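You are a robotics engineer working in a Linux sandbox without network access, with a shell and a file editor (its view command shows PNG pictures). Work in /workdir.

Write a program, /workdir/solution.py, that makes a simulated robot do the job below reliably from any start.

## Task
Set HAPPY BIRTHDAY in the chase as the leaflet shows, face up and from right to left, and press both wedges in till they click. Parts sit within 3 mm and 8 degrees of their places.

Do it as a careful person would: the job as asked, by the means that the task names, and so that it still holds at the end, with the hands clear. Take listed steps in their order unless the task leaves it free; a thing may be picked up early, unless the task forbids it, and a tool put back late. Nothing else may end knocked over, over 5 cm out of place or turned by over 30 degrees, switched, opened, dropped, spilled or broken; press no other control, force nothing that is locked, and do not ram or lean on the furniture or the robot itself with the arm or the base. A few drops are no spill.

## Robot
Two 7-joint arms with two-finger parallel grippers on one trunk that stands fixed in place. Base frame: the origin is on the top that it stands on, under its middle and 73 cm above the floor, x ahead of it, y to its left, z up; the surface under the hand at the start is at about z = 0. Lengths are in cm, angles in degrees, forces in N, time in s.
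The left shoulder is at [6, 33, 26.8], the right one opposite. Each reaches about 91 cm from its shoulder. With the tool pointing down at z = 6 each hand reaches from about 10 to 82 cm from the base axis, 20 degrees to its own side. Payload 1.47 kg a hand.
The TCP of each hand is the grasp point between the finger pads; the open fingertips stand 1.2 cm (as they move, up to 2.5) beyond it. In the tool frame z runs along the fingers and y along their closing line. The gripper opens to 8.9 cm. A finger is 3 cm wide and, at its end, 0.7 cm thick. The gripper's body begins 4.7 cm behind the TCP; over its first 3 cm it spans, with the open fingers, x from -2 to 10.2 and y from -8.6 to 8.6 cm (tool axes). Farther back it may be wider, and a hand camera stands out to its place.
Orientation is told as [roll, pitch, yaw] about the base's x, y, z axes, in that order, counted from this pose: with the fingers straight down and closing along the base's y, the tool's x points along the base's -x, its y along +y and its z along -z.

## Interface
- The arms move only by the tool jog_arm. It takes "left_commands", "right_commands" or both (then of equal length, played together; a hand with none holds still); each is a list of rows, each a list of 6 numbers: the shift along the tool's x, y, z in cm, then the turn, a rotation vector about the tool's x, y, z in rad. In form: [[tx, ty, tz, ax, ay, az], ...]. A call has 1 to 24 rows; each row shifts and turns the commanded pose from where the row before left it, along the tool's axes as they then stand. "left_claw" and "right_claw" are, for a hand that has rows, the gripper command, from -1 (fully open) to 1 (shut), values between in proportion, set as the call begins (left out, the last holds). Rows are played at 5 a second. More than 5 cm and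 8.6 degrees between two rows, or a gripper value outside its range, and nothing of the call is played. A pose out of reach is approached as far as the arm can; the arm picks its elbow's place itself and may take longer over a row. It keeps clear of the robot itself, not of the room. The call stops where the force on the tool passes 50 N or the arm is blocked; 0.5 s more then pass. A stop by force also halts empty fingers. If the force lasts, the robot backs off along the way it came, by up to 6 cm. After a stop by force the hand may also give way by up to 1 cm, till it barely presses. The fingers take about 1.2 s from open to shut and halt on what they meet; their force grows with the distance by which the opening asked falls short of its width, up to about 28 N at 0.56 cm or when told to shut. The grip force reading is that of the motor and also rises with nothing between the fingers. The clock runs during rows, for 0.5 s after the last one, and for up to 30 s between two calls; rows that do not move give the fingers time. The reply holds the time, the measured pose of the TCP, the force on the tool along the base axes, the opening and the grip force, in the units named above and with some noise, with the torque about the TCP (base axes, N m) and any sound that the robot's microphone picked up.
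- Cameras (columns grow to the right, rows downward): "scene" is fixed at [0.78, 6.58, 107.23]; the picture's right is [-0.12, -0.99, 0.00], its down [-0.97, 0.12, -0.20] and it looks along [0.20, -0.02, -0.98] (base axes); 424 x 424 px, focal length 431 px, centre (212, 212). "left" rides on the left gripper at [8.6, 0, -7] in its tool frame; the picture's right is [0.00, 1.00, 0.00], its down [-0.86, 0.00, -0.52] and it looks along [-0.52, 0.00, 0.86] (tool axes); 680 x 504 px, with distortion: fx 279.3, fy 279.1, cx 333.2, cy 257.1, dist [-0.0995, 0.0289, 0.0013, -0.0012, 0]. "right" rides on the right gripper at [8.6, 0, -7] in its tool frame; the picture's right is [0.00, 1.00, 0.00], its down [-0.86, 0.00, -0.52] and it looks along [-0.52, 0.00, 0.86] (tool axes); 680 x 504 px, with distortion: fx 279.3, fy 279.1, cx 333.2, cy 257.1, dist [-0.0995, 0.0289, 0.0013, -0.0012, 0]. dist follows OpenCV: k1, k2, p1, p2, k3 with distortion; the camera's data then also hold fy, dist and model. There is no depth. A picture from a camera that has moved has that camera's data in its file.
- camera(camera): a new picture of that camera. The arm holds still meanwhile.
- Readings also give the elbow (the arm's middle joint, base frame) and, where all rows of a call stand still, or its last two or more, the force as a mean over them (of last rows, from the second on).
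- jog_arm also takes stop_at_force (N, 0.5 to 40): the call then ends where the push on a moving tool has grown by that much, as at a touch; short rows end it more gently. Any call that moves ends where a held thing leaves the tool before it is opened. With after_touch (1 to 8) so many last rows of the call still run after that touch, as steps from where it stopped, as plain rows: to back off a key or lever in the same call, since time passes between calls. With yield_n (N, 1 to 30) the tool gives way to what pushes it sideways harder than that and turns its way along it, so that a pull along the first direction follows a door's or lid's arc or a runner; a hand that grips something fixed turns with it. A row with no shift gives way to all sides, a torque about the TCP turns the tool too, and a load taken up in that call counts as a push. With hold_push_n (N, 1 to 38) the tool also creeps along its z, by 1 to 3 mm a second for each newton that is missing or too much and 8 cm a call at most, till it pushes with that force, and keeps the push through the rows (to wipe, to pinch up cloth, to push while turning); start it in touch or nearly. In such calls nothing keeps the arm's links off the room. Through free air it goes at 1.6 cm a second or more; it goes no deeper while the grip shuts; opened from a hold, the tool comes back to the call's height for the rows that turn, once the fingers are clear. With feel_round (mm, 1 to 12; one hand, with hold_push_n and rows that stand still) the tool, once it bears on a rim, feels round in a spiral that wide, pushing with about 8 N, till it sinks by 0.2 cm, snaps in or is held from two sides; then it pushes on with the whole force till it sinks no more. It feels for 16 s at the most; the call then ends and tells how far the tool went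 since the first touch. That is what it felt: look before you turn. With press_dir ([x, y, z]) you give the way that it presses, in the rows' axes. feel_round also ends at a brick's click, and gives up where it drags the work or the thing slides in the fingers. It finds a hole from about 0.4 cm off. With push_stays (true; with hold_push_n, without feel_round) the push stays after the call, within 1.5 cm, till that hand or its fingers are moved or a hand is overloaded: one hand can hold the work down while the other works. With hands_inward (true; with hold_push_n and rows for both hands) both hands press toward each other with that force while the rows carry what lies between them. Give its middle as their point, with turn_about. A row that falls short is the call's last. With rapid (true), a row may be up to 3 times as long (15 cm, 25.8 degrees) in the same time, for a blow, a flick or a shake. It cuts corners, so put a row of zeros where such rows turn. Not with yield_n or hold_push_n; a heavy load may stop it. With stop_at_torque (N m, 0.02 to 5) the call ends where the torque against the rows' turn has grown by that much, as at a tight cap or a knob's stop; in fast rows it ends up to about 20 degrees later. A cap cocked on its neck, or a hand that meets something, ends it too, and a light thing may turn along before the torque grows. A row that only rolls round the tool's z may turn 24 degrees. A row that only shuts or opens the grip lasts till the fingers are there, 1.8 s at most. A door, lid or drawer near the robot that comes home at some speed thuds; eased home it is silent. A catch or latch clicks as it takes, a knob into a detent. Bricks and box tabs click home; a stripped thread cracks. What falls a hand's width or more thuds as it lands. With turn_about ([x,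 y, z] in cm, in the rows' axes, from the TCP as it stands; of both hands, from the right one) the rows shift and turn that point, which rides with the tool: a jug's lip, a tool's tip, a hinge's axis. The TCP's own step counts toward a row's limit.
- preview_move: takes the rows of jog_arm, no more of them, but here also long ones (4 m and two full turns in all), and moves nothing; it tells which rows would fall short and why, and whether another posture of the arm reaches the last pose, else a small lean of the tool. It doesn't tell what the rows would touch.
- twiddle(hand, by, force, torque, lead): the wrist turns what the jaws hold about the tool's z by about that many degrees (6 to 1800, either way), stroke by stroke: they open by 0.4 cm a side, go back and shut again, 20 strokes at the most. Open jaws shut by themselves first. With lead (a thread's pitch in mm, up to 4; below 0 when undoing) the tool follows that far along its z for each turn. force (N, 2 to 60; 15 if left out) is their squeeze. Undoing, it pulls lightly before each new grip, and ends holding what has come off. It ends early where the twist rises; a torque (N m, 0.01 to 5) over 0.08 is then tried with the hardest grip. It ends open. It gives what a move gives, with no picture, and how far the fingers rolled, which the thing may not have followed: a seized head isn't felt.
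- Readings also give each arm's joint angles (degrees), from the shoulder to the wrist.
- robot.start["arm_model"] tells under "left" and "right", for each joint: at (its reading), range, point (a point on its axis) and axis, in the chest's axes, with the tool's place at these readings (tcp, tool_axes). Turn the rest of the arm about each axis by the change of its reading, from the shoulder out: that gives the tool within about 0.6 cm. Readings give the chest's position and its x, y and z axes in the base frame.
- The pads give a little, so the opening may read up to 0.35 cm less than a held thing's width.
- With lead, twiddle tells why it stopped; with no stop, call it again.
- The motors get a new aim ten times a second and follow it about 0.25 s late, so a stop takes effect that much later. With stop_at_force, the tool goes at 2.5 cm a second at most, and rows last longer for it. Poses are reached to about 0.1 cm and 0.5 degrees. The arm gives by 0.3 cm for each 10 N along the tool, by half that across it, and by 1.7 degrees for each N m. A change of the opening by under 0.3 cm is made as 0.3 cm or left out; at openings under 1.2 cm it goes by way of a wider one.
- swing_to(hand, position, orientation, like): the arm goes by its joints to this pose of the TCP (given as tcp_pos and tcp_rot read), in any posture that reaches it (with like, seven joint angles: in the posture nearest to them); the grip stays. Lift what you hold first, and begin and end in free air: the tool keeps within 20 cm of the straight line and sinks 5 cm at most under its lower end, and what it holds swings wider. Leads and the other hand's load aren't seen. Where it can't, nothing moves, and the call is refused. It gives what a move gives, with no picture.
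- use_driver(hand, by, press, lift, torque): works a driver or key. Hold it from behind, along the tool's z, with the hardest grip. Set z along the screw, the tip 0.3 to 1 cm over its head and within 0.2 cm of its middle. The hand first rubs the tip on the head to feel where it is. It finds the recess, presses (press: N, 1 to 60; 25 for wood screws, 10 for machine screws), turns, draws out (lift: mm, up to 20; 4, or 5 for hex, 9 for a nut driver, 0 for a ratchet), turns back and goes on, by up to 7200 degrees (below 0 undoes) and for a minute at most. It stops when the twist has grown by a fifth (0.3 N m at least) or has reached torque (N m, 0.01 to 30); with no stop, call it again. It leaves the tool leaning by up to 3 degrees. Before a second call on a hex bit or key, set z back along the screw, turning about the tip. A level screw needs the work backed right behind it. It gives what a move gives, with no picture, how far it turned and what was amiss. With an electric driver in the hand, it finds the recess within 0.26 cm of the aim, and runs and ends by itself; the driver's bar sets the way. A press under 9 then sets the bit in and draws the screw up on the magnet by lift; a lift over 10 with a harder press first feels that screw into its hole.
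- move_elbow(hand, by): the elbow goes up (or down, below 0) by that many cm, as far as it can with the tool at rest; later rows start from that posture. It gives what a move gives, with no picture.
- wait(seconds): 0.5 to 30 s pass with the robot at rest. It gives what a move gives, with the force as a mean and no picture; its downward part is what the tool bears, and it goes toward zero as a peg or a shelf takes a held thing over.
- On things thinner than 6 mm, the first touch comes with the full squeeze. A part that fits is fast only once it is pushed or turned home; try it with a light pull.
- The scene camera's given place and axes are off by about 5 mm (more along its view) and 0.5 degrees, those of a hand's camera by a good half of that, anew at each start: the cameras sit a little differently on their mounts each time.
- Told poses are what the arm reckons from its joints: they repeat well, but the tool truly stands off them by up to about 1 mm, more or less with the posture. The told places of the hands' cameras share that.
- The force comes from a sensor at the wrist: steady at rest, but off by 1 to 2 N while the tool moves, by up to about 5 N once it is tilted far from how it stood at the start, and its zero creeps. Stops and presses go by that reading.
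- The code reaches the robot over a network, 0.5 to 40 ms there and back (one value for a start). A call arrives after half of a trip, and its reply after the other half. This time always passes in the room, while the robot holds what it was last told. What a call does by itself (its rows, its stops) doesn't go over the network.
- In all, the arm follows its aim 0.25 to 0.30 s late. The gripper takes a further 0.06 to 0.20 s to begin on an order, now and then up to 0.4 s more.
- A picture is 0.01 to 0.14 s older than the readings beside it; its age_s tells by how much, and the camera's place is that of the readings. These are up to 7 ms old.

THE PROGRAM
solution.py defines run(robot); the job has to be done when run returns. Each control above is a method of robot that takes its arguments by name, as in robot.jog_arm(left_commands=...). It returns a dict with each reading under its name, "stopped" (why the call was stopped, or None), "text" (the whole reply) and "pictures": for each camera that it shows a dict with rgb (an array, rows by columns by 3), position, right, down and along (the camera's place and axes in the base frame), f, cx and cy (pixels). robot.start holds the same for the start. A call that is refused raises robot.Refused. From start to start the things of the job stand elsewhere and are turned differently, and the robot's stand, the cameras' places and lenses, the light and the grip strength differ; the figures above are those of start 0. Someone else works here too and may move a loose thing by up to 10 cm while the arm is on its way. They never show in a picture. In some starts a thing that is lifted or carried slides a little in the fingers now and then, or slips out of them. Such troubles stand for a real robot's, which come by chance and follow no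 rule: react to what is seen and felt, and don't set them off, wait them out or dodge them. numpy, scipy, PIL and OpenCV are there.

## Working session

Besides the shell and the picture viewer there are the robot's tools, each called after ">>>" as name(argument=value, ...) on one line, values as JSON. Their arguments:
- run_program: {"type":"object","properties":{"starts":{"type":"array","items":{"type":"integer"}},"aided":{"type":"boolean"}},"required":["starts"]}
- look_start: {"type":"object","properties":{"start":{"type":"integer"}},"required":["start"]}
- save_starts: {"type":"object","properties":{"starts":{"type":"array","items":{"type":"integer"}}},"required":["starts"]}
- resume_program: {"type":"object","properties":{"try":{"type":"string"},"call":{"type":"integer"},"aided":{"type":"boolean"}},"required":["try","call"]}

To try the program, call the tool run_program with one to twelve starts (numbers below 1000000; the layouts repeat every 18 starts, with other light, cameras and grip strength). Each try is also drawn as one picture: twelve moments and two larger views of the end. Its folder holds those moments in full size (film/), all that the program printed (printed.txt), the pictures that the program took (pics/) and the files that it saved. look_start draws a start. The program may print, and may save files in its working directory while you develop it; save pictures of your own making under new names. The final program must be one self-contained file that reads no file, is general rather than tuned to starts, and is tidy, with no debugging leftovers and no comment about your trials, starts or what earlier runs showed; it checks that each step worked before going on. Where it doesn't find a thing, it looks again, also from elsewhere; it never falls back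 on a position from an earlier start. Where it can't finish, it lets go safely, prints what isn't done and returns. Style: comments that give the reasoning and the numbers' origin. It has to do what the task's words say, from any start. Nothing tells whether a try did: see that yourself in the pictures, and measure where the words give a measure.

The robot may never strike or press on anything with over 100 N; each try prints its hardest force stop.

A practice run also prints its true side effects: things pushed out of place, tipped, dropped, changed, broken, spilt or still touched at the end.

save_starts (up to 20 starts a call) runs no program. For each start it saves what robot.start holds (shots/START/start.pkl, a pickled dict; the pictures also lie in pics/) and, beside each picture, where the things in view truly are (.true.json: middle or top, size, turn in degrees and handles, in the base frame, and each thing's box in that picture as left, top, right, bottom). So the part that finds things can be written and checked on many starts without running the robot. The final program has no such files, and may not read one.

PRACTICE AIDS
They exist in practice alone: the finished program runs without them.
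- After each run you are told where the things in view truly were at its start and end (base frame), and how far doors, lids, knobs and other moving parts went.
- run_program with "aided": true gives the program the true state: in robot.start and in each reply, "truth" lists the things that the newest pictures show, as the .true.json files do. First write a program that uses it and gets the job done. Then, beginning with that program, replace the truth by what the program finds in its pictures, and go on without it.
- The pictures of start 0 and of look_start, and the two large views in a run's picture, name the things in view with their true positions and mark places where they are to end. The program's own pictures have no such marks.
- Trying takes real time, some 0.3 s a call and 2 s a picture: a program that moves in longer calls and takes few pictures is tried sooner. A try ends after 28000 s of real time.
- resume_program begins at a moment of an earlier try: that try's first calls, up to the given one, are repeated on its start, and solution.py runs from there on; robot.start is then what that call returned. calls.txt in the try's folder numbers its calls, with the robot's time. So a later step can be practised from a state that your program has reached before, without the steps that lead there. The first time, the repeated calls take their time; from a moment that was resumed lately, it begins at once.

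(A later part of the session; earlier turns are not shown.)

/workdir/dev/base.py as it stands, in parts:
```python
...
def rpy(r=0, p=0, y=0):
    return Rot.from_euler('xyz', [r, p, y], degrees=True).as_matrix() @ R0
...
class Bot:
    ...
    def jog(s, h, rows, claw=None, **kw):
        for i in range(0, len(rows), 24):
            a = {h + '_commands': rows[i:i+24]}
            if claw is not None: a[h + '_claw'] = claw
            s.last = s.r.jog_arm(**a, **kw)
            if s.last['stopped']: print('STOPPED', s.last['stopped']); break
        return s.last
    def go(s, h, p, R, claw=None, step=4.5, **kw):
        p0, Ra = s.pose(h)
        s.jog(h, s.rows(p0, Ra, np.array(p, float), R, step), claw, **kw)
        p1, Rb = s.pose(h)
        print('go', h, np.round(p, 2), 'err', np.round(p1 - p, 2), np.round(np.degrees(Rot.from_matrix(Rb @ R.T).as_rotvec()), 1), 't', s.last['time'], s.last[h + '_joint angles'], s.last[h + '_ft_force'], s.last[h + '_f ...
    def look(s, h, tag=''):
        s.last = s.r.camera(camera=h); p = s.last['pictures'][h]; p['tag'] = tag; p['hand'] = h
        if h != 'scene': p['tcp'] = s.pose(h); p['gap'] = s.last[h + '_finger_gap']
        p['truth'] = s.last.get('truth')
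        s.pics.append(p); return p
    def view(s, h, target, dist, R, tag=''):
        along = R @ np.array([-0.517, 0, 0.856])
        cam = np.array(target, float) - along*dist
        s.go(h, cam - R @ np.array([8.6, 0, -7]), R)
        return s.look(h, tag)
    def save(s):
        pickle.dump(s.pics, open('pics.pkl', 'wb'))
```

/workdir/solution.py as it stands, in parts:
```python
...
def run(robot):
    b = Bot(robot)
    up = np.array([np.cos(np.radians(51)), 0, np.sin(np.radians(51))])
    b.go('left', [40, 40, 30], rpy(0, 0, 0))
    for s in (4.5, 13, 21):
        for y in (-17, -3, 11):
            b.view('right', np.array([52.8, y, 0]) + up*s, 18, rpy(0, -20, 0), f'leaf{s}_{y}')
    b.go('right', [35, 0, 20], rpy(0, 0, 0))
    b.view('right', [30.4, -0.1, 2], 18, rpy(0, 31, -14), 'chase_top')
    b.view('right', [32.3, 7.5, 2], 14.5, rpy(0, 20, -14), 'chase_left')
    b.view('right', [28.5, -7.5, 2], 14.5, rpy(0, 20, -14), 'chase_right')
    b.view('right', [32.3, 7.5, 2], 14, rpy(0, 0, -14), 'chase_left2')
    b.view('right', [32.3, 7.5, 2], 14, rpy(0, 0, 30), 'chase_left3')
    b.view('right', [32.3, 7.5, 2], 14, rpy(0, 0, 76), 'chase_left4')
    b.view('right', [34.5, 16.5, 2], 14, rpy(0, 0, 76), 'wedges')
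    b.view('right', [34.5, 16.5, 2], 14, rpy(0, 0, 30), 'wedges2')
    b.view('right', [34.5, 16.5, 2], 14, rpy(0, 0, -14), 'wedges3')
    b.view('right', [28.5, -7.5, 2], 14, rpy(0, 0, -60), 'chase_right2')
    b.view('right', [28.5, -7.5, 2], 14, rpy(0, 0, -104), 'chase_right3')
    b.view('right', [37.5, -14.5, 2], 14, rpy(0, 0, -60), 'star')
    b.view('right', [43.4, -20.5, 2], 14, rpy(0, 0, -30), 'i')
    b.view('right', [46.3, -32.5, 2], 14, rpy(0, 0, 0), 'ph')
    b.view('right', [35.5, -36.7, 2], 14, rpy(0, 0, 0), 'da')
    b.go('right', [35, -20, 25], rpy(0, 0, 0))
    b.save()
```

>>> run_program(starts=[0], aided=true)

```text
start 0: the program crashed; ended at 3 s after 3 calls; force stops 0; side effects: none; picture: runs/003_start0/film.png
truly, at the start (base frame, cm): type chase middle [30.4, -0.1, 1.9], turned -104.0 degrees; spacing bar middle [47.9, 11.7, 1.6], turned -80.0 degrees; star block middle [37.5, -14.5, 2.1], turned 178.0 degrees; letter h block middle [41.5, 29.7, 2.1], turned -77.0 degrees; letter a block middle [15.8, 7.9, 1.2], turned -41.0 degrees; letter p block middle [38.6, 23.2, 2.1], turned 95.0 degrees; letter p block middle [46.5, -30.3, 2.1], turned -71.0 degrees; letter y block middle [10.4, 19.2, 1.2], turned -121.0 degrees; star block middle [21.8, 34.4, 2.1], turned -71.0 degrees; letter b block middle [32.9, 32.7, 2.1], turned -65.0 degrees; letter i block middle [43.4, -20.5, 2.1], turned 28.0 degrees; letter r block middle [21.8, -14.6, 2.1], turned 15.0 degrees; letter t block middle [21.8, -28.0, 2.1], turned 178.0 degrees; letter h block middle [46.1, -34.8, 2.1], turned 89.0 degrees; letter d block middle [39.1, -36.7, 2.1], turned -70.0 degrees; letter a block middle [32.1, -36.7, 2.1], turned -58.0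 degrees
truly, at the end (base frame, cm): type chase middle [30.4, -0.1, 1.9], turned -104.0 degrees; spacing bar middle [47.9, 11.7, 1.6], turned -80.0 degrees; star block middle [37.5, -14.5, 2.1], turned 178.0 degrees; letter h block middle [41.5, 29.7, 2.1], turned -77.0 degrees; letter a block middle [15.8, 7.9, 1.2], turned -41.0 degrees; letter p block middle [38.6, 23.2, 2.1], turned 95.0 degrees; letter p block middle [46.5, -30.3, 2.1], turned -71.0 degrees; letter y block middle [10.4, 19.2, 1.2], turned -121.0 degrees; star block middle [21.8, 34.4, 2.1], turned -71.0 degrees; letter b block middle [32.9, 32.7, 2.1], turned -65.0 degrees; letter i block middle [43.4, -20.5, 2.1], turned 28.0 degrees; letter r block middle [21.8, -14.6, 2.1], turned 15.0 degrees; letter t block middle [21.8, -28.0, 2.1], turned 178.0 degrees; letter h block middle [46.1, -34.8, 2.1], turned 89.0 degrees; letter d block middle [39.1, -36.7, 2.1], turned -70.0 degrees; letter a block middle [32.1, -36.7, 2.1], turned -58.0 degrees
go left [40 40 30] err [-0.04  0.01  0.06] [-0.1 -0.2  0.1] t 1.4 [57.9, -47.2, -48.7, 127.5, -33.4, 88.1, -158.6] [0.0, -0.2, 0.2] 8.88
go right [ 52.09 -17.    11.16] err [-0.    0.03  0.04] [ 0.  -0.   0.1] t 3.3 [38.8, 4.9, -19.1, 139.7, -17.3, 17.5, -144.4] [0.2, 0.7, 0.0] 8.88
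Traceback (most recent call last):
  File "solution.py", line 71, in run
    b.view('right', np.array([52.8, y, 0]) + up*s, 18, rpy(0, -20, 0), f'leaf{s}_{y}')
    ~~~~~~^^^^^^^^^^^^^^^^^^^^^^^^^^^^^^^^^^^^^^^^^^^^^^^^^^^^^^^^^^^^^^^^^^^^^^^^^^^^
  File "solution.py", line 61, in view
    return s.look(h, tag)
           ~~~~~~^^^^^^^^
  File "solution.py", line 54, in look
    if h != 'scene': p['tcp'] = s.pose(h); p['gap'] = s.last[h + '_finger_gap']
                                ~~~~~~^^^
  File "solution.py", line 32, in pose
    return np.array(s.last[h + '_tcp_pos'], float), rpy(*s.last[h + '_tcp_rot'])
                    ~~~~~~^^^^^^^^^^^^^^^^
KeyError: 'right_tcp_pos'
```

```bash
cd /workdir; python3 - <<'EOF'
for f in ('dev/base.py','solution.py'):
    s=open(f).read()
    s=s.replace("s.last = s.r.camera(camera=h); p = s.last['pictures'][h];","rep = s.r.camera(camera=h); p = rep['pictures'][h];").replace("p['truth'] = s.last.get('truth')","p['truth'] = rep.get('truth')")
    open(f,'w').write(s)
s=open('solution.py').read()
s=s.replace("    b.save()","    b.save(); print({k:v for k,v in b.last.items() if k not in ('pictures','truth')}, b.last['pictures'].keys()); r=robot.camera(camera='scene'); print({k:v for k,v in r.items() if k not in ('pictures','truth')})")
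open('solution.py','w').write(s)
EOF
```

```text
(no output)
```

>>> run_program(starts=[0], aided=true)

```text
start 0: the program ran to its end; ended at 48 s after 52 calls; force stops 0; side effects: none; picture: runs/004_start0/film.png
truly, at the start (base frame, cm): type chase middle [30.4, -0.1, 1.9], turned -104.0 degrees; spacing bar middle [47.9, 11.7, 1.6], turned -80.0 degrees; star block middle [37.5, -14.5, 2.1], turned 178.0 degrees; letter h block middle [41.5, 29.7, 2.1], turned -77.0 degrees; letter a block middle [15.8, 7.9, 1.2], turned -41.0 degrees; letter p block middle [38.6, 23.2, 2.1], turned 95.0 degrees; letter p block middle [46.5, -30.3, 2.1], turned -71.0 degrees; letter y block middle [10.4, 19.2, 1.2], turned -121.0 degrees; star block middle [21.8, 34.4, 2.1], turned -71.0 degrees; letter b block middle [32.9, 32.7, 2.1], turned -65.0 degrees; letter i block middle [43.4, -20.5, 2.1], turned 28.0 degrees; letter r block middle [21.8, -14.6, 2.1], turned 15.0 degrees; letter t block middle [21.8, -28.0, 2.1], turned 178.0 degrees; letter h block middle [46.1, -34.8, 2.1], turned 89.0 degrees; letter d block middle [39.1, -36.7, 2.1], turned -70.0 degrees; letter a block middle [32.1, -36.7, 2.1], turned -58.0 degrees
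truly, at the end (base frame, cm): type chase middle [30.4, -0.1, 1.9], turned -104.0 degrees; spacing bar middle [47.9, 11.7, 1.6], turned -80.0 degrees; star block middle [37.5, -14.5, 2.1], turned 178.0 degrees; letter h block middle [41.5, 29.7, 2.1], turned -77.0 degrees; letter a block middle [15.8, 7.9, 1.2], turned -41.0 degrees; letter p block middle [38.6, 23.2, 2.1], turned 95.0 degrees; letter p block middle [46.5, -30.3, 2.1], turned -71.0 degrees; letter y block middle [10.4, 19.2, 1.2], turned -121.0 degrees; star block middle [21.8, 34.4, 2.1], turned -71.0 degrees; letter b block middle [32.9, 32.7, 2.1], turned -65.0 degrees; letter i block middle [43.4, -20.5, 2.1], turned 28.0 degrees; letter r block middle [21.8, -14.6, 2.1], turned 15.0 degrees; letter t block middle [21.8, -28.0, 2.1], turned 178.0 degrees; letter h block middle [46.1, -34.8, 2.1], turned 89.0 degrees; letter d block middle [39.1, -36.7, 2.1], turned -70.0 degrees; letter a block middle [32.1, -36.7, 2.1], turned -58.0 degrees
.82  6.98] err [ 0.06 -0.05  0.09] [ 0.   0.1 -0.1] t 39.2 [13.3, -11.4, 36.0, 156.9, 12.4, 33.0, -37.7] [-0.1, 0.1, -0.4] 8.88
go right [ 38.18 -15.68   6.98] err [-0.    0.06  0.02] [-0.3  0.1  0.3] t 41.0 [7.3, -2.7, 21.3, 149.6, 1.4, 33.0, -92.9] [-0.2, -0.1, 0.2] 8.88
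go right [ 44.58 -21.18   6.98] err [0.03 0.02 0.02] [ 0.3 -0.1  0.1] t 42.4 [1.6, 3.8, 15.3, 142.3, -1.2, 33.9, -132.3] [-0.2, -0.1, 0.0] 8.88
go right [ 47.66 -32.5    6.98] err [ 0.01  0.04 -0.05] [-0.   0.2  0.2] t 43.9 [-26.2, 6.7, 26.6, 139.3, -5.2, 35.0, -175.7] [0.3, 0.6, -0.4] 8.88
go right [ 36.86 -36.7    6.98] err [-0.06  0.02  0.08] [-0.1 -0.6 -0.3] t 45.7 [-129.4, 25.4, 116.7, 159.0, -37.6, 38.8, -159.2] [0.0, 0.0, 0.1] 8.88
go right [ 35 -20  25] err [ 0.05  0.04 -0.03] [-0.2  0.   0. ] t 47.5 [-119.9, 36.0, 150.4, 141.1, -17.9, 72.2, -138.9] [0.1, 0.2, -0.1] 8.88
{'stopped': None, 'text': "time: 47.5\nleft_tcp_pos: [39.96, 39.99, 30.01]\nleft_tcp_rot: [0.0, 0.0, 0.2]\nleft_ft_force: [0.1, 0.3, -0.1]\nleft_moment: [-0.02, 0.01, -0.01]\nleft_finger_gap: 8.88\nleft_grip_force: 0.0\nleft_joint angles: [58.6, -47.5, -49.0, 127.4, -33.9, 88.5, -158.1]\nleft_elbow: [-0.7, 51.5, 49.11]\nright_tcp_pos: [35.05, -19.96, 24.97]\nright_tcp_rot: [-0.2, 0.0, 0.0]\nright_ft_force: [0.1, 0.2, -0.1]\nright_moment: [-0.03, 0.01, 0.0]\nright_finger_gap: 8.88\nright_grip_force: 0.1\nright_joint angles: [-119.9, 36.0, 150.4, 141.1, -17.9, 72.2, -138.9]\nright_elbow: [1.49, -46.0, 53.21]\nright joints allow a turn about the tool's z of: [320.0, -100.0]\nchest position: [-0.0, -0.0, 26.8]\nchest axes: [[1.0, 0.0, 0.0], [0.0, 1.0, 0.0], [0.0, 0.0, 1.0]]", 'time': 47.5, 'left_tcp_pos': [39.96, 39.99, 30.01], 'left_tcp_rot': [0.0, 0.0, 0.2], 'left_ft_force': [0.1, 0.3, -0.1], 'left_moment': [-0.02, 0.01, -0.01], 'left_finger_gap': 8.88, 'left_grip_force': 0.0, 'left_joint angles': [58.6, -47.5, -49.0, 127.4, -33.9, 88.5, -158.1], 'left_elbow': [-0.7, 51.5, 49.11], 'right_tcp_pos': [35.05, -19.96, 24.97], 'right_tcp_rot': [-0.2, 0.0, 0.0], 'right_ft_force': [0.1, 0.2, -0.1], 'right_moment':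 [-0.03, 0.01, 0.0], 'right_finger_gap': 8.88, 'right_grip_force': 0.1, 'right_joint angles': [-119.9, 36.0, 150.4, 141.1, -17.9, 72.2, -138.9], 'right_elbow': [1.49, -46.0, 53.21], "right joints allow a turn about the tool's z of": [320.0, -100.0], 'chest position': [-0.0, -0.0, 26.8], 'chest axes': [[1.0, 0.0, 0.0], [0.0, 1.0, 0.0], [0.0, 0.0, 1.0]]} dict_keys([])
{'stopped': None, 'text': 'taken', 'taken': ''}
```

```bash
cd /workdir; ls runs/004_start0 runs/004_start0/pics | head -30; cut -c1-170 runs/004_start0/printed.txt | head -24; python3 - <<'EOF'
import pickle, numpy as np, cv2
P=pickle.load(open('runs/004_start0/pics.pkl','rb'))
print([p['tag'] for p in P])
def f(p): return cv2.resize(cv2.rotate(p['rgb'][90:400,180:490,::-1],cv2.ROTATE_180),None,fx=1.5,fy=1.5,interpolation=cv2.INTER_CUBIC)
cv2.imwrite('tmp/leaf.png',np.vstack([np.hstack([f(P[3*r+c]) for c in (2,1,0)]) for r in (2,1,0)]))
EOF
```

```text
runs/004_start0:
calls.txt
film
film.png
pics
pics.pkl
printed.txt
solution.py

runs/004_start0/pics:
000_left.json
000_left.png
000_right.json
000_right.png
000_scene.json
000_scene.png
003_right.json
003_right.png
005_right.json
005_right.png
008_right.json
008_right.png
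010_right.json
010_right.png
012_right.json
012_right.png
015_right.json
015_right.png
017_right.json
017_right.png
go left [40 40 30] err [-0.05 -0.02  0.01] [-0.1 -0.2  0.1] t 1.4 [57.9, -47.2, -48.7, 127.6, -33.4, 88.0, -158.6] [0.1, -0.5, 0.0] 8.88
go right [ 52.09 -17.    11.16] err [0.02 0.02 0.  ] [0.1 0.2 0.1] t 3.3 [38.6, 5.0, -18.9, 139.6, -16.6, 17.6, -145.1] [0.0, 0.7, -0.1] 8.88
go right [52.09 -3.   11.16] err [ 0.07  0.01 -0.1 ] [-0.2 -0.3 -0.1] t 4.6 [47.4, 15.9, -12.5, 123.9, -20.0, 25.5, -127.2] [0.1, 0.4, -0.4] 8.88
go right [52.09 11.   11.16] err [-0.02 -0.03  0.09] [ 0.1  0.2 -0.1] t 6.8 [55.2, 31.0, -9.5, 99.6, -15.9, 37.4, -120.6] [0.0, 0.8, -0.1] 8.88
go right [ 57.44 -17.    17.76] err [ 0.01  0.1  -0.06] [ 0.1  0.1 -0.1] t 9.5 [34.0, 5.6, -15.4, 126.1, -9.7, 30.0, -153.4] [0.0, 0.7, -0.2] 8.88
go right [57.44 -3.   17.76] err [-0.05 -0.17  0.08] [ 0.1 -0.4  0. ] t 11.6 [45.1, 16.0, -13.2, 111.6, -12.3, 36.1, -138.2] [0.2, 0.6, -0.2] 8.88
go right [57.44 11.   17.76] err [ 0.05  0.04 -0.03] [ 0.   0.2 -0.1] t 13.0 [50.5, 33.4, -8.3, 84.7, -12.2, 48.6, -128.8] [0.2, 0.6, -0.3] 8.88
go right [ 62.48 -17.    23.98] err [0.05 0.2  0.09] [-0.3 -0.  -0. ] t 15.7 [30.6, 9.6, -13.6, 110.0, -5.8, 41.8, -158.8] [0.2, 0.7, 0.0] 8.88
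go right [62.48 -3.   23.98] err [-0.06 -0.11  0.02] [0.3 0.1 0.1] t 17.8 [40.4, 20.2, -11.4, 95.2, -7.7, 47.8, -145.4] [0.2, 0.8, -0.1] 8.88
go right [62.48 11.   23.98] err [-0.04  0.   -0.04] [-0.4 -0.3 -0. ] t 19.2 [46.6, 39.7, -7.9, 64.6, -9.7, 61.2, -135.2] [0.1, 0.5, -0.4] 8.88
go right [35  0 20] err [-0.01 -0.03  0.08] [ 0.3  0.1 -0. ] t 21.2 [51.1, -4.2, -2.5, 126.4, 0.1, 57.7, -131.5] [-0.1, 0.1, 0.0] 8.88
go right [34.01 -1.    9.57] err [ 0.09 -0.01 -0.07] [ 0.2  0.2 -0. ] t 22.9 [45.6, 17.4, -9.2, 118.9, 28.6, 67.9, -146.4] [-0.1, -0.4, 0.2] 8.88
go right [35.1   6.8   6.71] err [-0.01 -0.06 -0.02] [-0.5  0.1  0.1] t 23.8 [52.7, 24.5, -6.1, 112.2, 23.8, 56.3, -134.6] [-0.2, -0.5, 0.0] 8.88
go right [31.3  -8.2   6.71] err [-0.02  0.06  0.  ] [ 0.  -0.3 -0.1] t 25.3 [45.8, 4.1, -9.0, 141.0, 21.0, 49.7, -144.9] [0.0, -0.2, -0.1] 8.88
go right [33.62  7.17  6.98] err [-0.03  0.05 -0.04] [-0.1  0.3  0.1] t 26.9 [63.2, 17.2, -7.8, 123.7, 3.9, 39.6, -113.4] [-0.2, 0.2, 0.0] 8.88
go right [33.48  8.18  6.98] err [ 0.01 -0.04  0.06] [ 0.3 -0.2  0.1] t 28.8 [55.8, 17.7, 0.5, 122.7, -0.2, 39.2, -153.8] [-0.1, 0.1, -0.4] 8.88
go right [32.63  8.82  6.98] err [ 0.01 -0.03 -0.02] [-0.1  0.  -0. ] t 30.9 [7.1, 29.3, 53.0, 120.3, -32.9, 46.1, -175.4] [0.0, 0.1, 0.1] 8.88
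go right [34.83 17.82  6.98] err [-0.01  0.08 -0.04] [-0.4  0.2 -0.1] t 32.1 [22.9, 43.5, 46.6, 96.8, -36.8, 56.6, -172.9] [0.1, 0.2, -0.3] 8.88
go right [35.68 17.18  6.98] err [-0.03 -0.05  0.11] [ 0.5 -0.4 -0.2] t 33.8 [26.8, 38.7, 38.9, 99.3, -30.0, 52.1, -131.6] [-0.1, 0.1, -0.2] 8.88
go right [35.82 16.17  6.98] err [ 0.05 -0.   -0.  ] [0.  0.2 0.2] t 35.6 [31.7, 35.3, 31.4, 101.0, -22.9, 50.2, -92.8] [0.1, -0.1, -0.1] 8.88
go right [29.18 -8.68  6.98] err [ 0.02 -0.   -0.03] [-0.2 -0.1 -0.2] t 37.5 [16.6, -8.9, 31.1, 155.6, 8.2, 32.4, -79.4] [-0.1, 0.4, -0.6] 8.88
go right [28.17 -8.82  6.98] err [ 0.06 -0.05  0.09] [ 0.   0.1 -0.1] t 39.2 [13.3, -11.4, 36.0, 156.9, 12.4, 33.0, -37.7] [-0.1, 0.1, -0.4] 8.88
go right [ 38.18 -15.68   6.98] err [-0.    0.06  0.02] [-0.3  0.1  0.3] t 41.0 [7.3, -2.7, 21.3, 149.6, 1.4, 33.0, -92.9] [-0.2, -0.1, 0.2] 8.88
go right [ 44.58 -21.18   6.98] err [0.03 0.02 0.02] [ 0.3 -0.1  0.1] t 42.4 [1.6, 3.8, 15.3, 142.3, -1.2, 33.9, -132.3] [-0.2, -0.1, 0.0] 8.88
['leaf4.5_-17', 'leaf4.5_-3', 'leaf4.5_11', 'leaf13_-17', 'leaf13_-3', 'leaf13_11', 'leaf21_-17', 'leaf21_-3', 'leaf21_11', 'chase_top', 'chase_left', 'chase_right', 'chase_left2', 'chase_left3', 'chase_left4', 'wedges', 'wedges2', 'wedges3', 'chase_right2', 'chase_right3', 'star', 'i', 'ph', 'da']
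```

View /workdir/tmp/leaf.png

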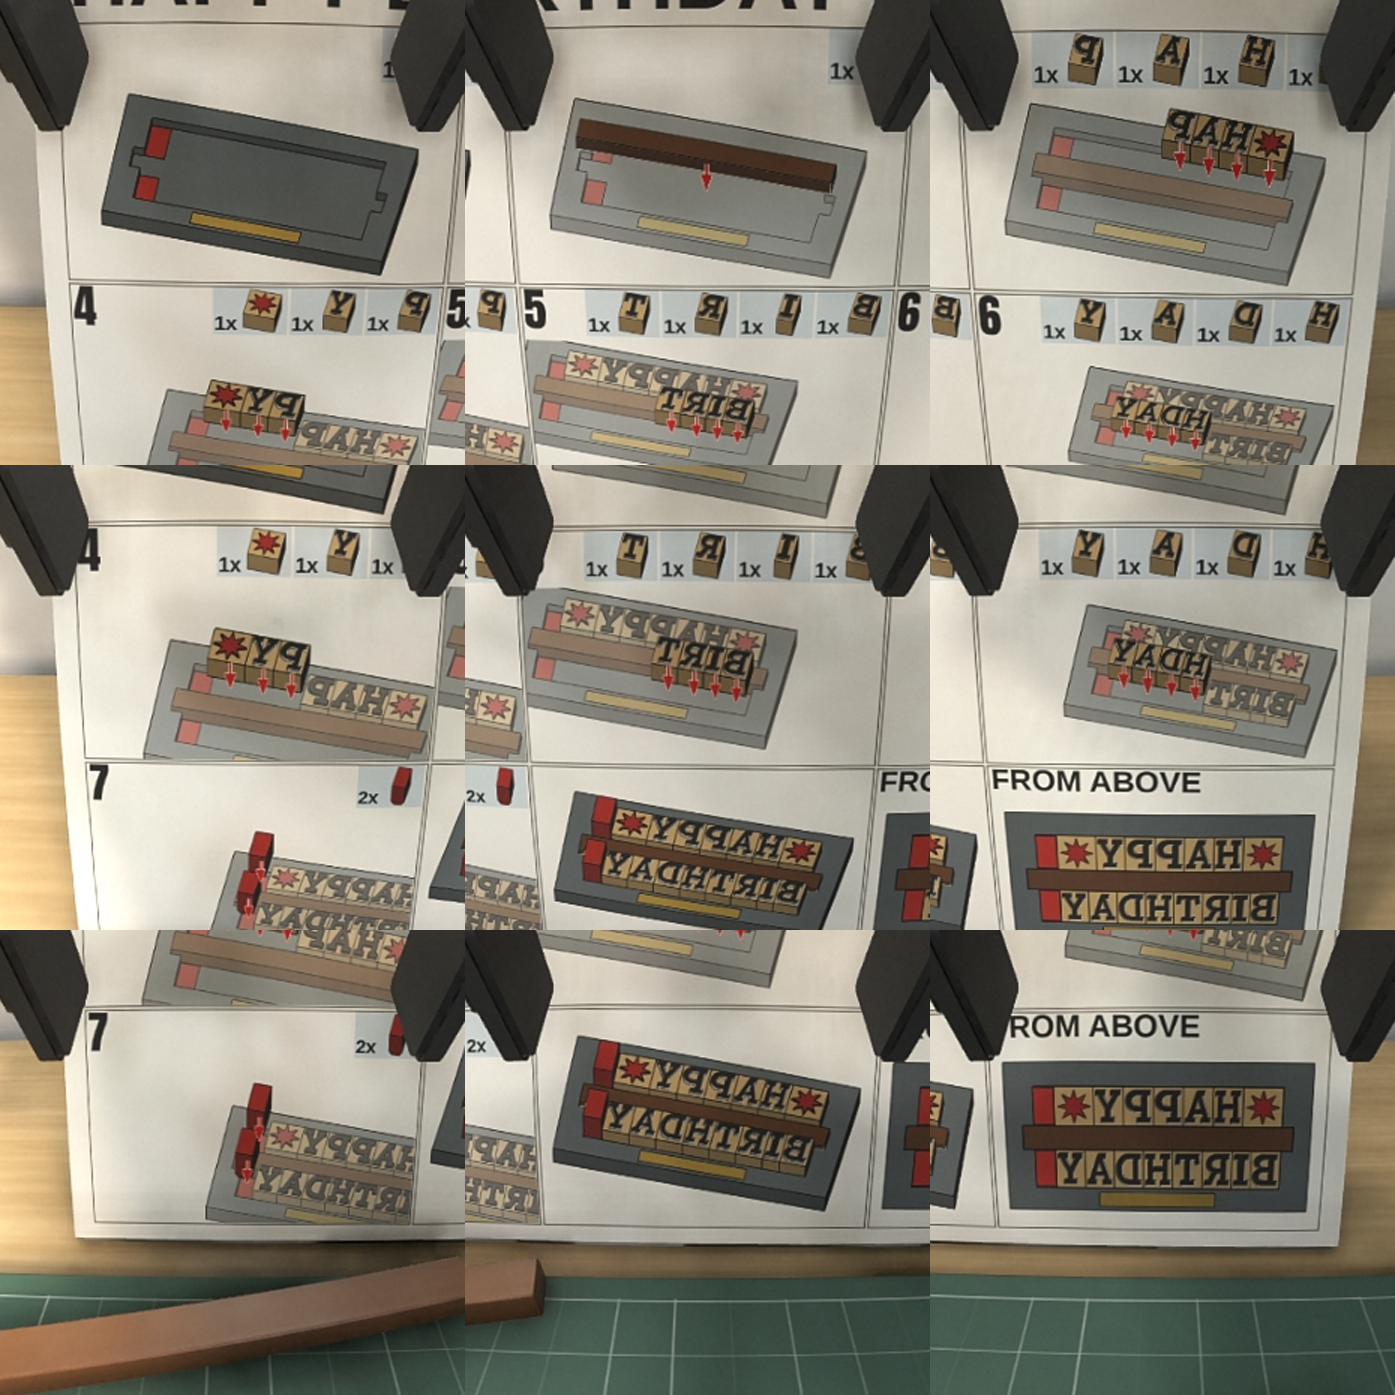

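```bash
cd /workdir; python3 - <<'EOF'
import pickle, numpy as np, cv2
P={p['tag']:p for p in pickle.load(open('runs/004_start0/pics.pkl','rb'))}
def f(p,s=2): return cv2.resize(cv2.rotate(p['rgb'][140:370,200:470,::-1],cv2.ROTATE_180),None,fx=s,fy=s,interpolation=cv2.INTER_CUBIC)
cv2.imwrite('tmp/a.png',cv2.resize(cv2.rotate(P['chase_top']['rgb'][120:400,110:560,::-1],cv2.ROTATE_180),None,fx=2.5,fy=2.5,interpolation=cv2.INTER_CUBIC))
cv2.imwrite('tmp/b.png',np.vstack([np.hstack([f(P[t],1.8) for t in r]) for r in (['chase_left2','chase_left4','chase_right3'],['wedges','wedges2','wedges3'])]))
EOF
```

```text
(no output)
```

View /workdir/tmp/a.png

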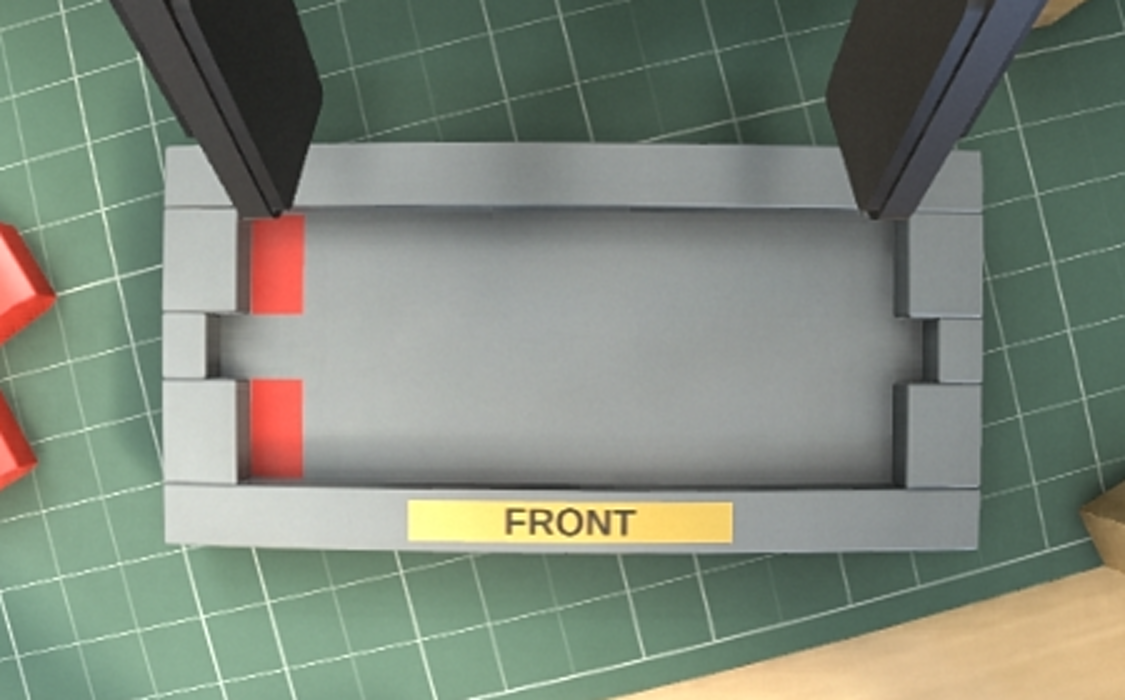

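View /workdir/tmp/b.png

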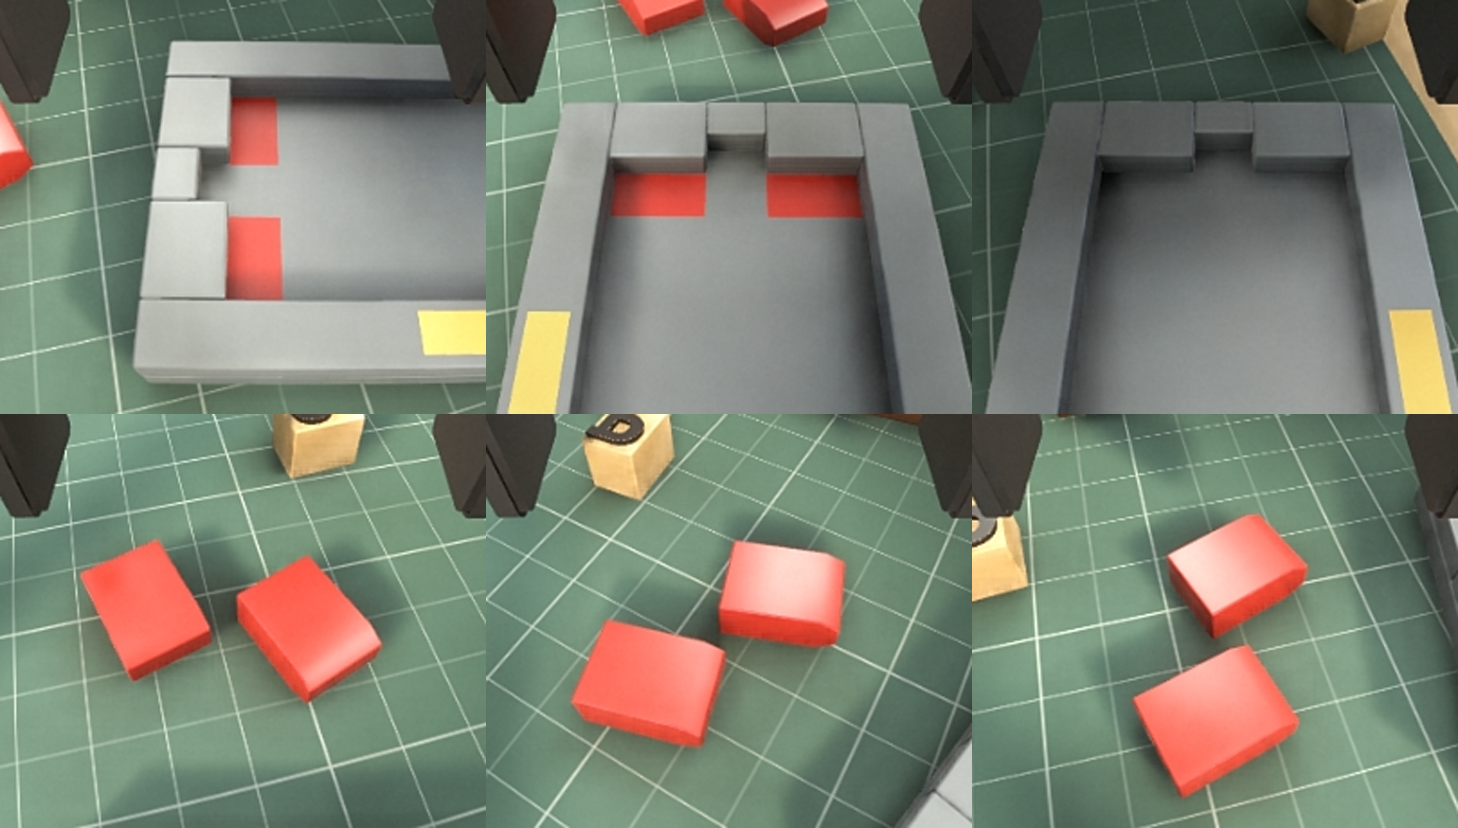

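```bash
cd /workdir; python3 - <<'EOF'
import pickle, numpy as np, cv2
P={p['tag']:p for p in pickle.load(open('runs/004_start0/pics.pkl','rb'))}
def f(p,s=2): return cv2.resize(cv2.rotate(p['rgb'][200:310,240:430,::-1],cv2.ROTATE_180),None,fx=s,fy=s,interpolation=cv2.INTER_CUBIC)
cv2.imwrite('tmp/a.png',np.vstack([np.hstack([f(P[t],3) for t in r]) for r in (['star','i'],['ph','da'])]))
cv2.imwrite('tmp/b.png',P['star']['rgb'][:,:,::-1])
EOF
```

```text
(no output)
```

View /workdir/tmp/a.png

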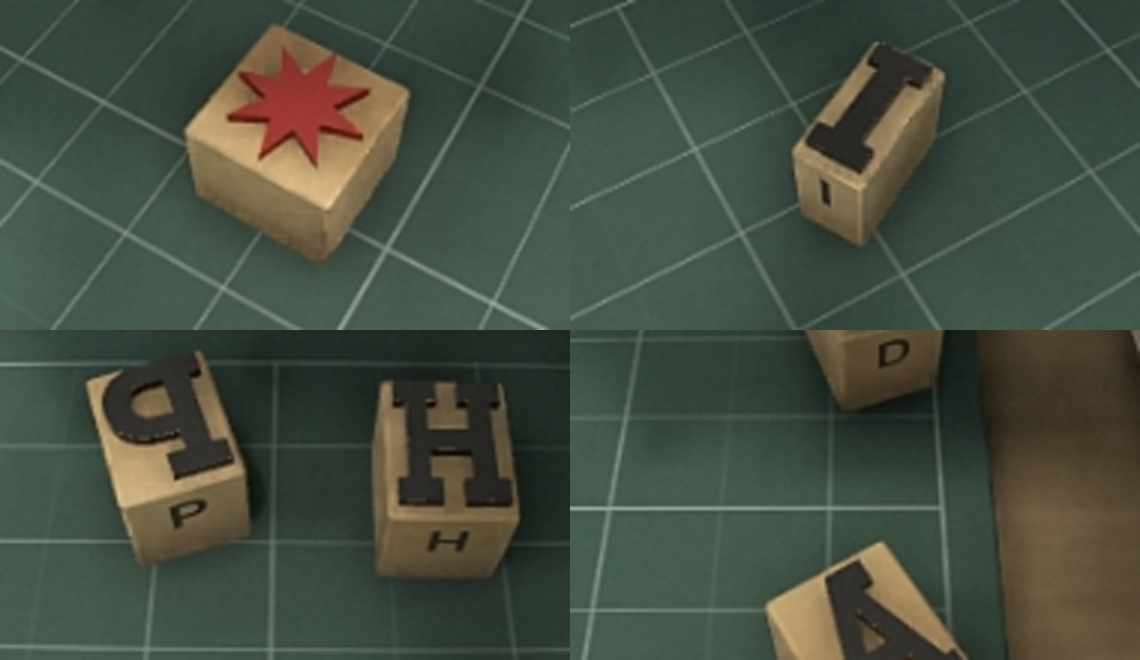

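View /workdir/runs/004_start0/film.png

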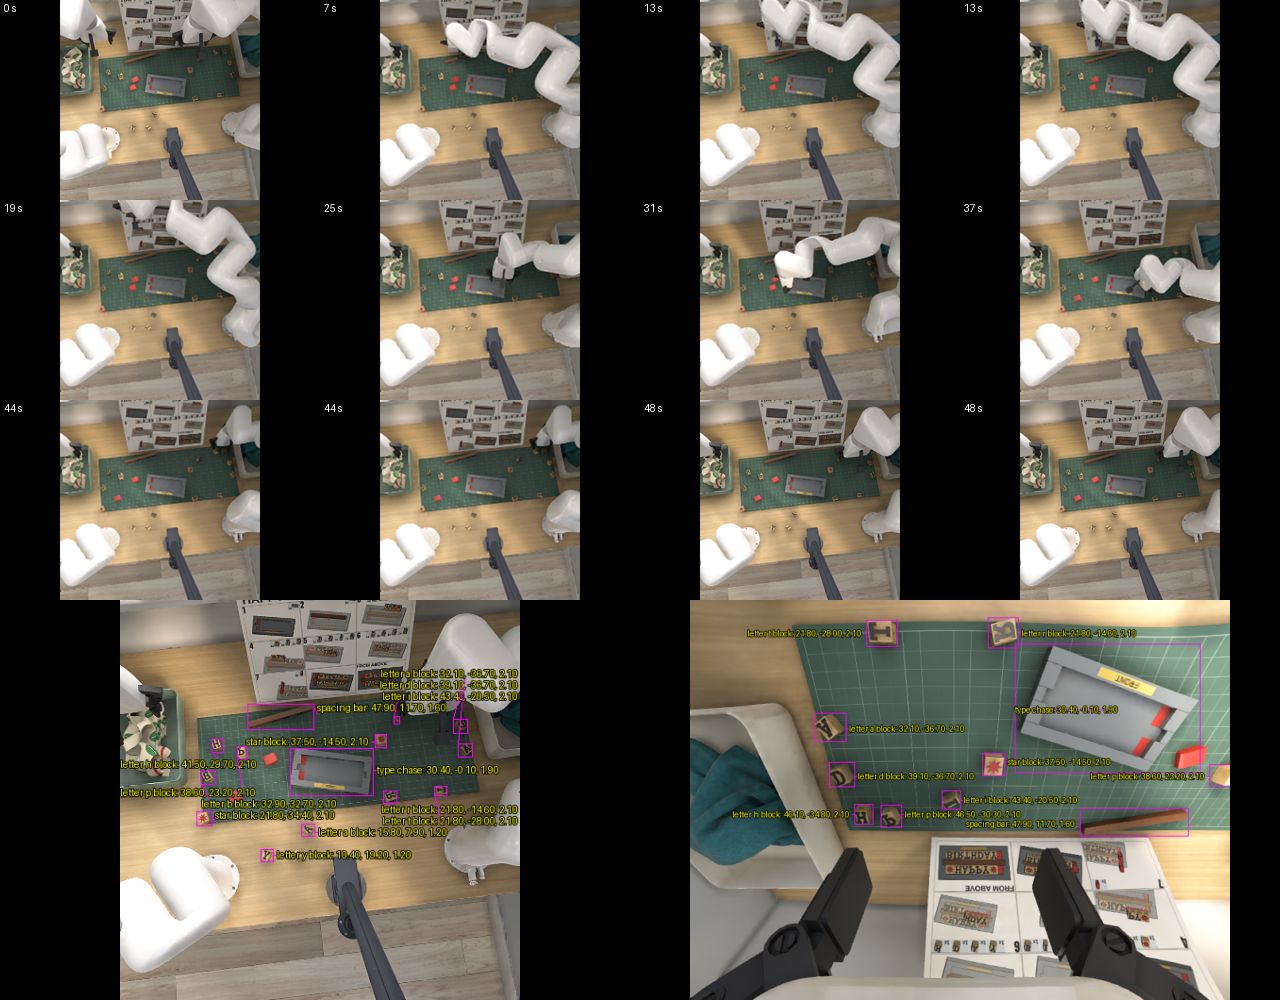

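```bash
cd /workdir; cat dev/base.py > solution.py; cat >> solution.py <<'EOF'

Z = [0.0]*6
def run(robot):
    b = Bot(robot)
    def rep(tag, h='right'):
        l = b.last; print(tag, l['time'], l[h+'_tcp_pos'], l[h+'_tcp_rot'], l[h+'_ft_force'], l[h+'_finger_gap'], l[h+'_grip_force'], l['stopped'])
    b.go('left', [40, 40, 30], rpy(0, 0, 0))
    b.go('right', [41, -7, 20], rpy(0, 0, -90))
    b.go('right', [41, -7, 7], rpy(0, 0, -90))
    for i in range(3):
        b.jog('right', [Z]); rep('zero')
    for i in range(6):
        b.jog('right', [[0, 0.03, 0, 0, 0, 0]]); rep('y+.03')
    for i in range(6):
        b.jog('right', [[0, -0.03, 0, 0, 0, 0]]); rep('y-.03')
    for i in range(4):
        b.jog('right', [[0, 0, -2, 0, 0, 0]]*2); rep('up')
        b.jog('right', [[0, 0, 2, 0, 0, 0]]*2 + [Z]*(2*i)); rep('down')
    for c in (-1, -0.5, 0, 0.2, 0.4, 0.6, 0.8, 1):
        b.jog('right', [Z], claw=c); rep(f'claw{c}'); b.look('right', f'claw{c}')
    def touch(tag):
        b.jog('right', [[0, 0, 0.25, 0, 0, 0]]*24, stop_at_force=2); rep(tag); print(b.last['text'].split('\n')[0:2], [k for k in b.last if not k.startswith(('left', 'right'))])
        b.jog('right', [Z]*3); rep('  rest')
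    for c in (1, 0.4, 0, -0.5, -1):
        b.go('right', [41, -7, 5.5], rpy(0, 0, -90), claw=c); b.jog('right', [Z]*6); touch(f'mat {c}')
    b.go('right', [41, -7, 9], rpy(0, 0, -104), claw=1)
    b.go('right', [30.4, -0.1, 9], rpy(0, 0, -104)); b.go('right', [30.4, -0.1, 5.5], rpy(0, 0, -104)); touch('floor')
    b.go('right', [30.4, -0.1, 7], rpy(0, 0, -104)); b.go('right', [34.6, -1.15, 7], rpy(0, 0, -104)); touch('wall')
    b.go('right', [34.6, -1.15, 15], rpy(0, 0, -104))
    b.go('right', [36, -4, 18], rpy(0, 0, -180), claw=0.4)
    b.go('left', [36, 30, 30], rpy(0, -59, -90))
    for c in (0.4, -1):
        b.jog('right', [Z], claw=c); b.view('left', [36, -4, 22], 22, rpy(0, -59, -90), f'side{c}')
    b.go('right', [36, -4, 18], rpy(0, 0, -270))
    for c in (-1, 0.4):
        b.jog('right', [Z], claw=c); b.look('left', f'front{c}')
    b.save()
EOF
```

```text
(no output)
```

>>> run_program(starts=[0])

```text
start 0: the program ran to its end; ended at 96 s after 85 calls; force stops 0; side effects: none; picture: runs/005_start0/film.png
truly, at the start (base frame, cm): type chase middle [30.4, -0.1, 1.9], turned -104.0 degrees; spacing bar middle [47.9, 11.7, 1.6], turned -80.0 degrees; star block middle [37.5, -14.5, 2.1], turned 178.0 degrees; letter h block middle [41.5, 29.7, 2.1], turned -77.0 degrees; letter a block middle [15.8, 7.9, 1.2], turned -41.0 degrees; letter p block middle [38.6, 23.2, 2.1], turned 95.0 degrees; letter p block middle [46.5, -30.3, 2.1], turned -71.0 degrees; letter y block middle [10.4, 19.2, 1.2], turned -121.0 degrees; star block middle [21.8, 34.4, 2.1], turned -71.0 degrees; letter b block middle [32.9, 32.7, 2.1], turned -65.0 degrees; letter i block middle [43.4, -20.5, 2.1], turned 28.0 degrees; letter r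 block middle [21.8, -14.6, 2.1], turned 15.0 degrees; letter t block middle [21.8, -28.0, 2.1], turned 178.0 degrees; letter h block middle [46.1, -34.8, 2.1], turned 89.0 degrees; letter d block middle [39.1, -36.7, 2.1], turned -70.0 degrees; letter a block middle [32.1, -36.7, 2.1], turned -58.0 degrees
truly, at the end (base frame, cm): type chase middle [30.4, -0.1, 1.9], turned -104.0 degrees; spacing bar middle [47.9, 11.7, 1.6], turned -80.0 degrees; star block middle [37.5, -14.5, 2.1], turned 178.0 degrees; letter h block middle [41.5, 29.7, 2.1], turned -77.0 degrees; letter a block middle [15.8, 7.9, 1.2], turned -41.0 degrees; letter p block middle [38.6, 23.2, 2.1], turned 95.0 degrees; letter p block middle [46.5, -30.3, 2.1], turned -71.0 degrees; letter y block middle [10.4, 19.2, 1.2], turned -121.0 degrees; star block middle [21.8, 34.4, 2.1], turned -71.0 degrees; letter b block middle [32.9, 32.7, 2.1], turned -65.0 degrees; letter i block middle [43.4, -20.5, 2.1], turned 28.0 degrees; letter r block middle [21.8, -14.6, 2.1], turned 15.0 degrees; letter t block middle [21.8, -28.0, 2.1], turned 178.0 degrees; letter h block middle [46.1, -34.8, 2.1], turned 89.0 degrees; letter d block middle [39.1, -36.7, 2.1], turned -70.0 degrees; letter a block middle [32.1, -36.7, 2.1], turned -58.0 degrees
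2.6 [47.1, 7.2, 6.1, 141.1, -0.7, 31.9, -22.3] [0.0, 0.0, 0.1] 0.0
STOPPED stopped in row 6 (right hand): the force on the tool changed by as much as was asked; the commanded pose now lies on the row's line, as far along as the tool got
floor 74.4 [30.43, -0.09, 4.45] [-0.4, 0.0, -104.0] [0.0, -0.2, 0.7] 0.0 21.1 stopped in row 6 (right hand): the force on the tool changed by as much as was asked; the commanded pose now lies on the row's line, as far along as the tool got
['time: 74.4', 'left_tcp_pos: [39.96, 40.01, 30.05]'] ['stopped', 'text', 'time', 'chest position', 'chest axes', 'stopped in row 6 (right hand)', 'pictures']
  rest 75.5 [30.43, -0.08, 4.45] [-0.4, 0.0, -104.0] [-0.1, 0.1, 0.2] 0.0 21.3 None
go right [30.4 -0.1  7. ] err [ 0.   -0.06  0.02] [ 0.2 -0.1 -0. ] t 76.4 [47.0, 4.5, 6.4, 141.2, -1.0, 34.1, -21.8] [-0.2, -0.1, -0.3] 0.0
go right [34.6  -1.15  7.  ] err [ 0.01  0.01 -0.01] [-0.4  0.1 -0. ] t 77.3 [43.8, 7.8, 4.3, 136.7, -1.3, 35.8, -26.9] [-0.2, 0.1, -0.2] 0.0
STOPPED stopped in row 9 (right hand): the force on the tool changed by as much as was asked; the commanded pose now lies on the row's line, as far along as the tool got
wall 79.5 [34.6, -1.11, 5.36] [0.0, -0.4, -104.0] [-0.5, -0.4, 0.9] 0.0 21.1 stopped in row 9 (right hand): the force on the tool changed by as much as was asked; the commanded pose now lies on the row's line, as far along as the tool got
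['time: 79.5', 'left_tcp_pos: [39.96, 40.01, 30.05]'] ['stopped', 'text', 'time', 'chest position', 'chest axes', 'stopped in row 9 (right hand)', 'pictures']
  rest 80.7 [34.62, -1.09, 5.36] [0.0, -0.4, -104.0] [-0.1, 0.0, 0.1] 0.0 21.8 None
go right [34.6  -1.15 15.  ] err [-0.05 -0.08  0.02] [ 0.2 -0.  -0. ] t 81.8 [42.8, -2.2, 5.2, 133.2, 0.4, 48.8, -28.3] [-0.1, 0.0, -0.2] 0.0
go right [36 -4 18] err [ 0.01  0.04 -0.04] [-0.1 -0.1 -0.1] t 84.3 [37.1, -6.6, 6.9, 132.5, 0.8, 54.0, 43.6] [-0.2, -0.1, 0.0] 2.68
go left [36 30 30] err [1.68 4.18 0.1 ] [19.6 19.7 34.6] t 86.7 [89.0, -115.6, -41.9, 137.8, -56.0, 106.3, -175.3] [-0.2, -0.2, 0.4] 8.88
go left [36.    7.57 25.72] err [ 1.6  25.53  4.31] [19.  19.2 33.6] t 88.1 [89.5, -116.0, -42.4, 138.9, -56.1, 105.0, -175.1] [-0.3, 0.0, -0.2] 8.88
go left [36.    7.57 25.72] err [ 1.58 24.39  4.28] [18.5 18.7 32.7] t 90.4 [90.2, -116.2, -42.9, 139.8, -56.3, 103.8, -174.9] [-0.5, 0.2, 0.1] 8.88
go right [36 -4 18] err [ 0.04 -0.07 -0.04] [-0.1  0.1 -0.3] t 93.4 [30.8, -6.7, 12.9, 132.4, 1.8, 54.2, 132.9] [0.1, 0.1, -0.1] 8.88
```

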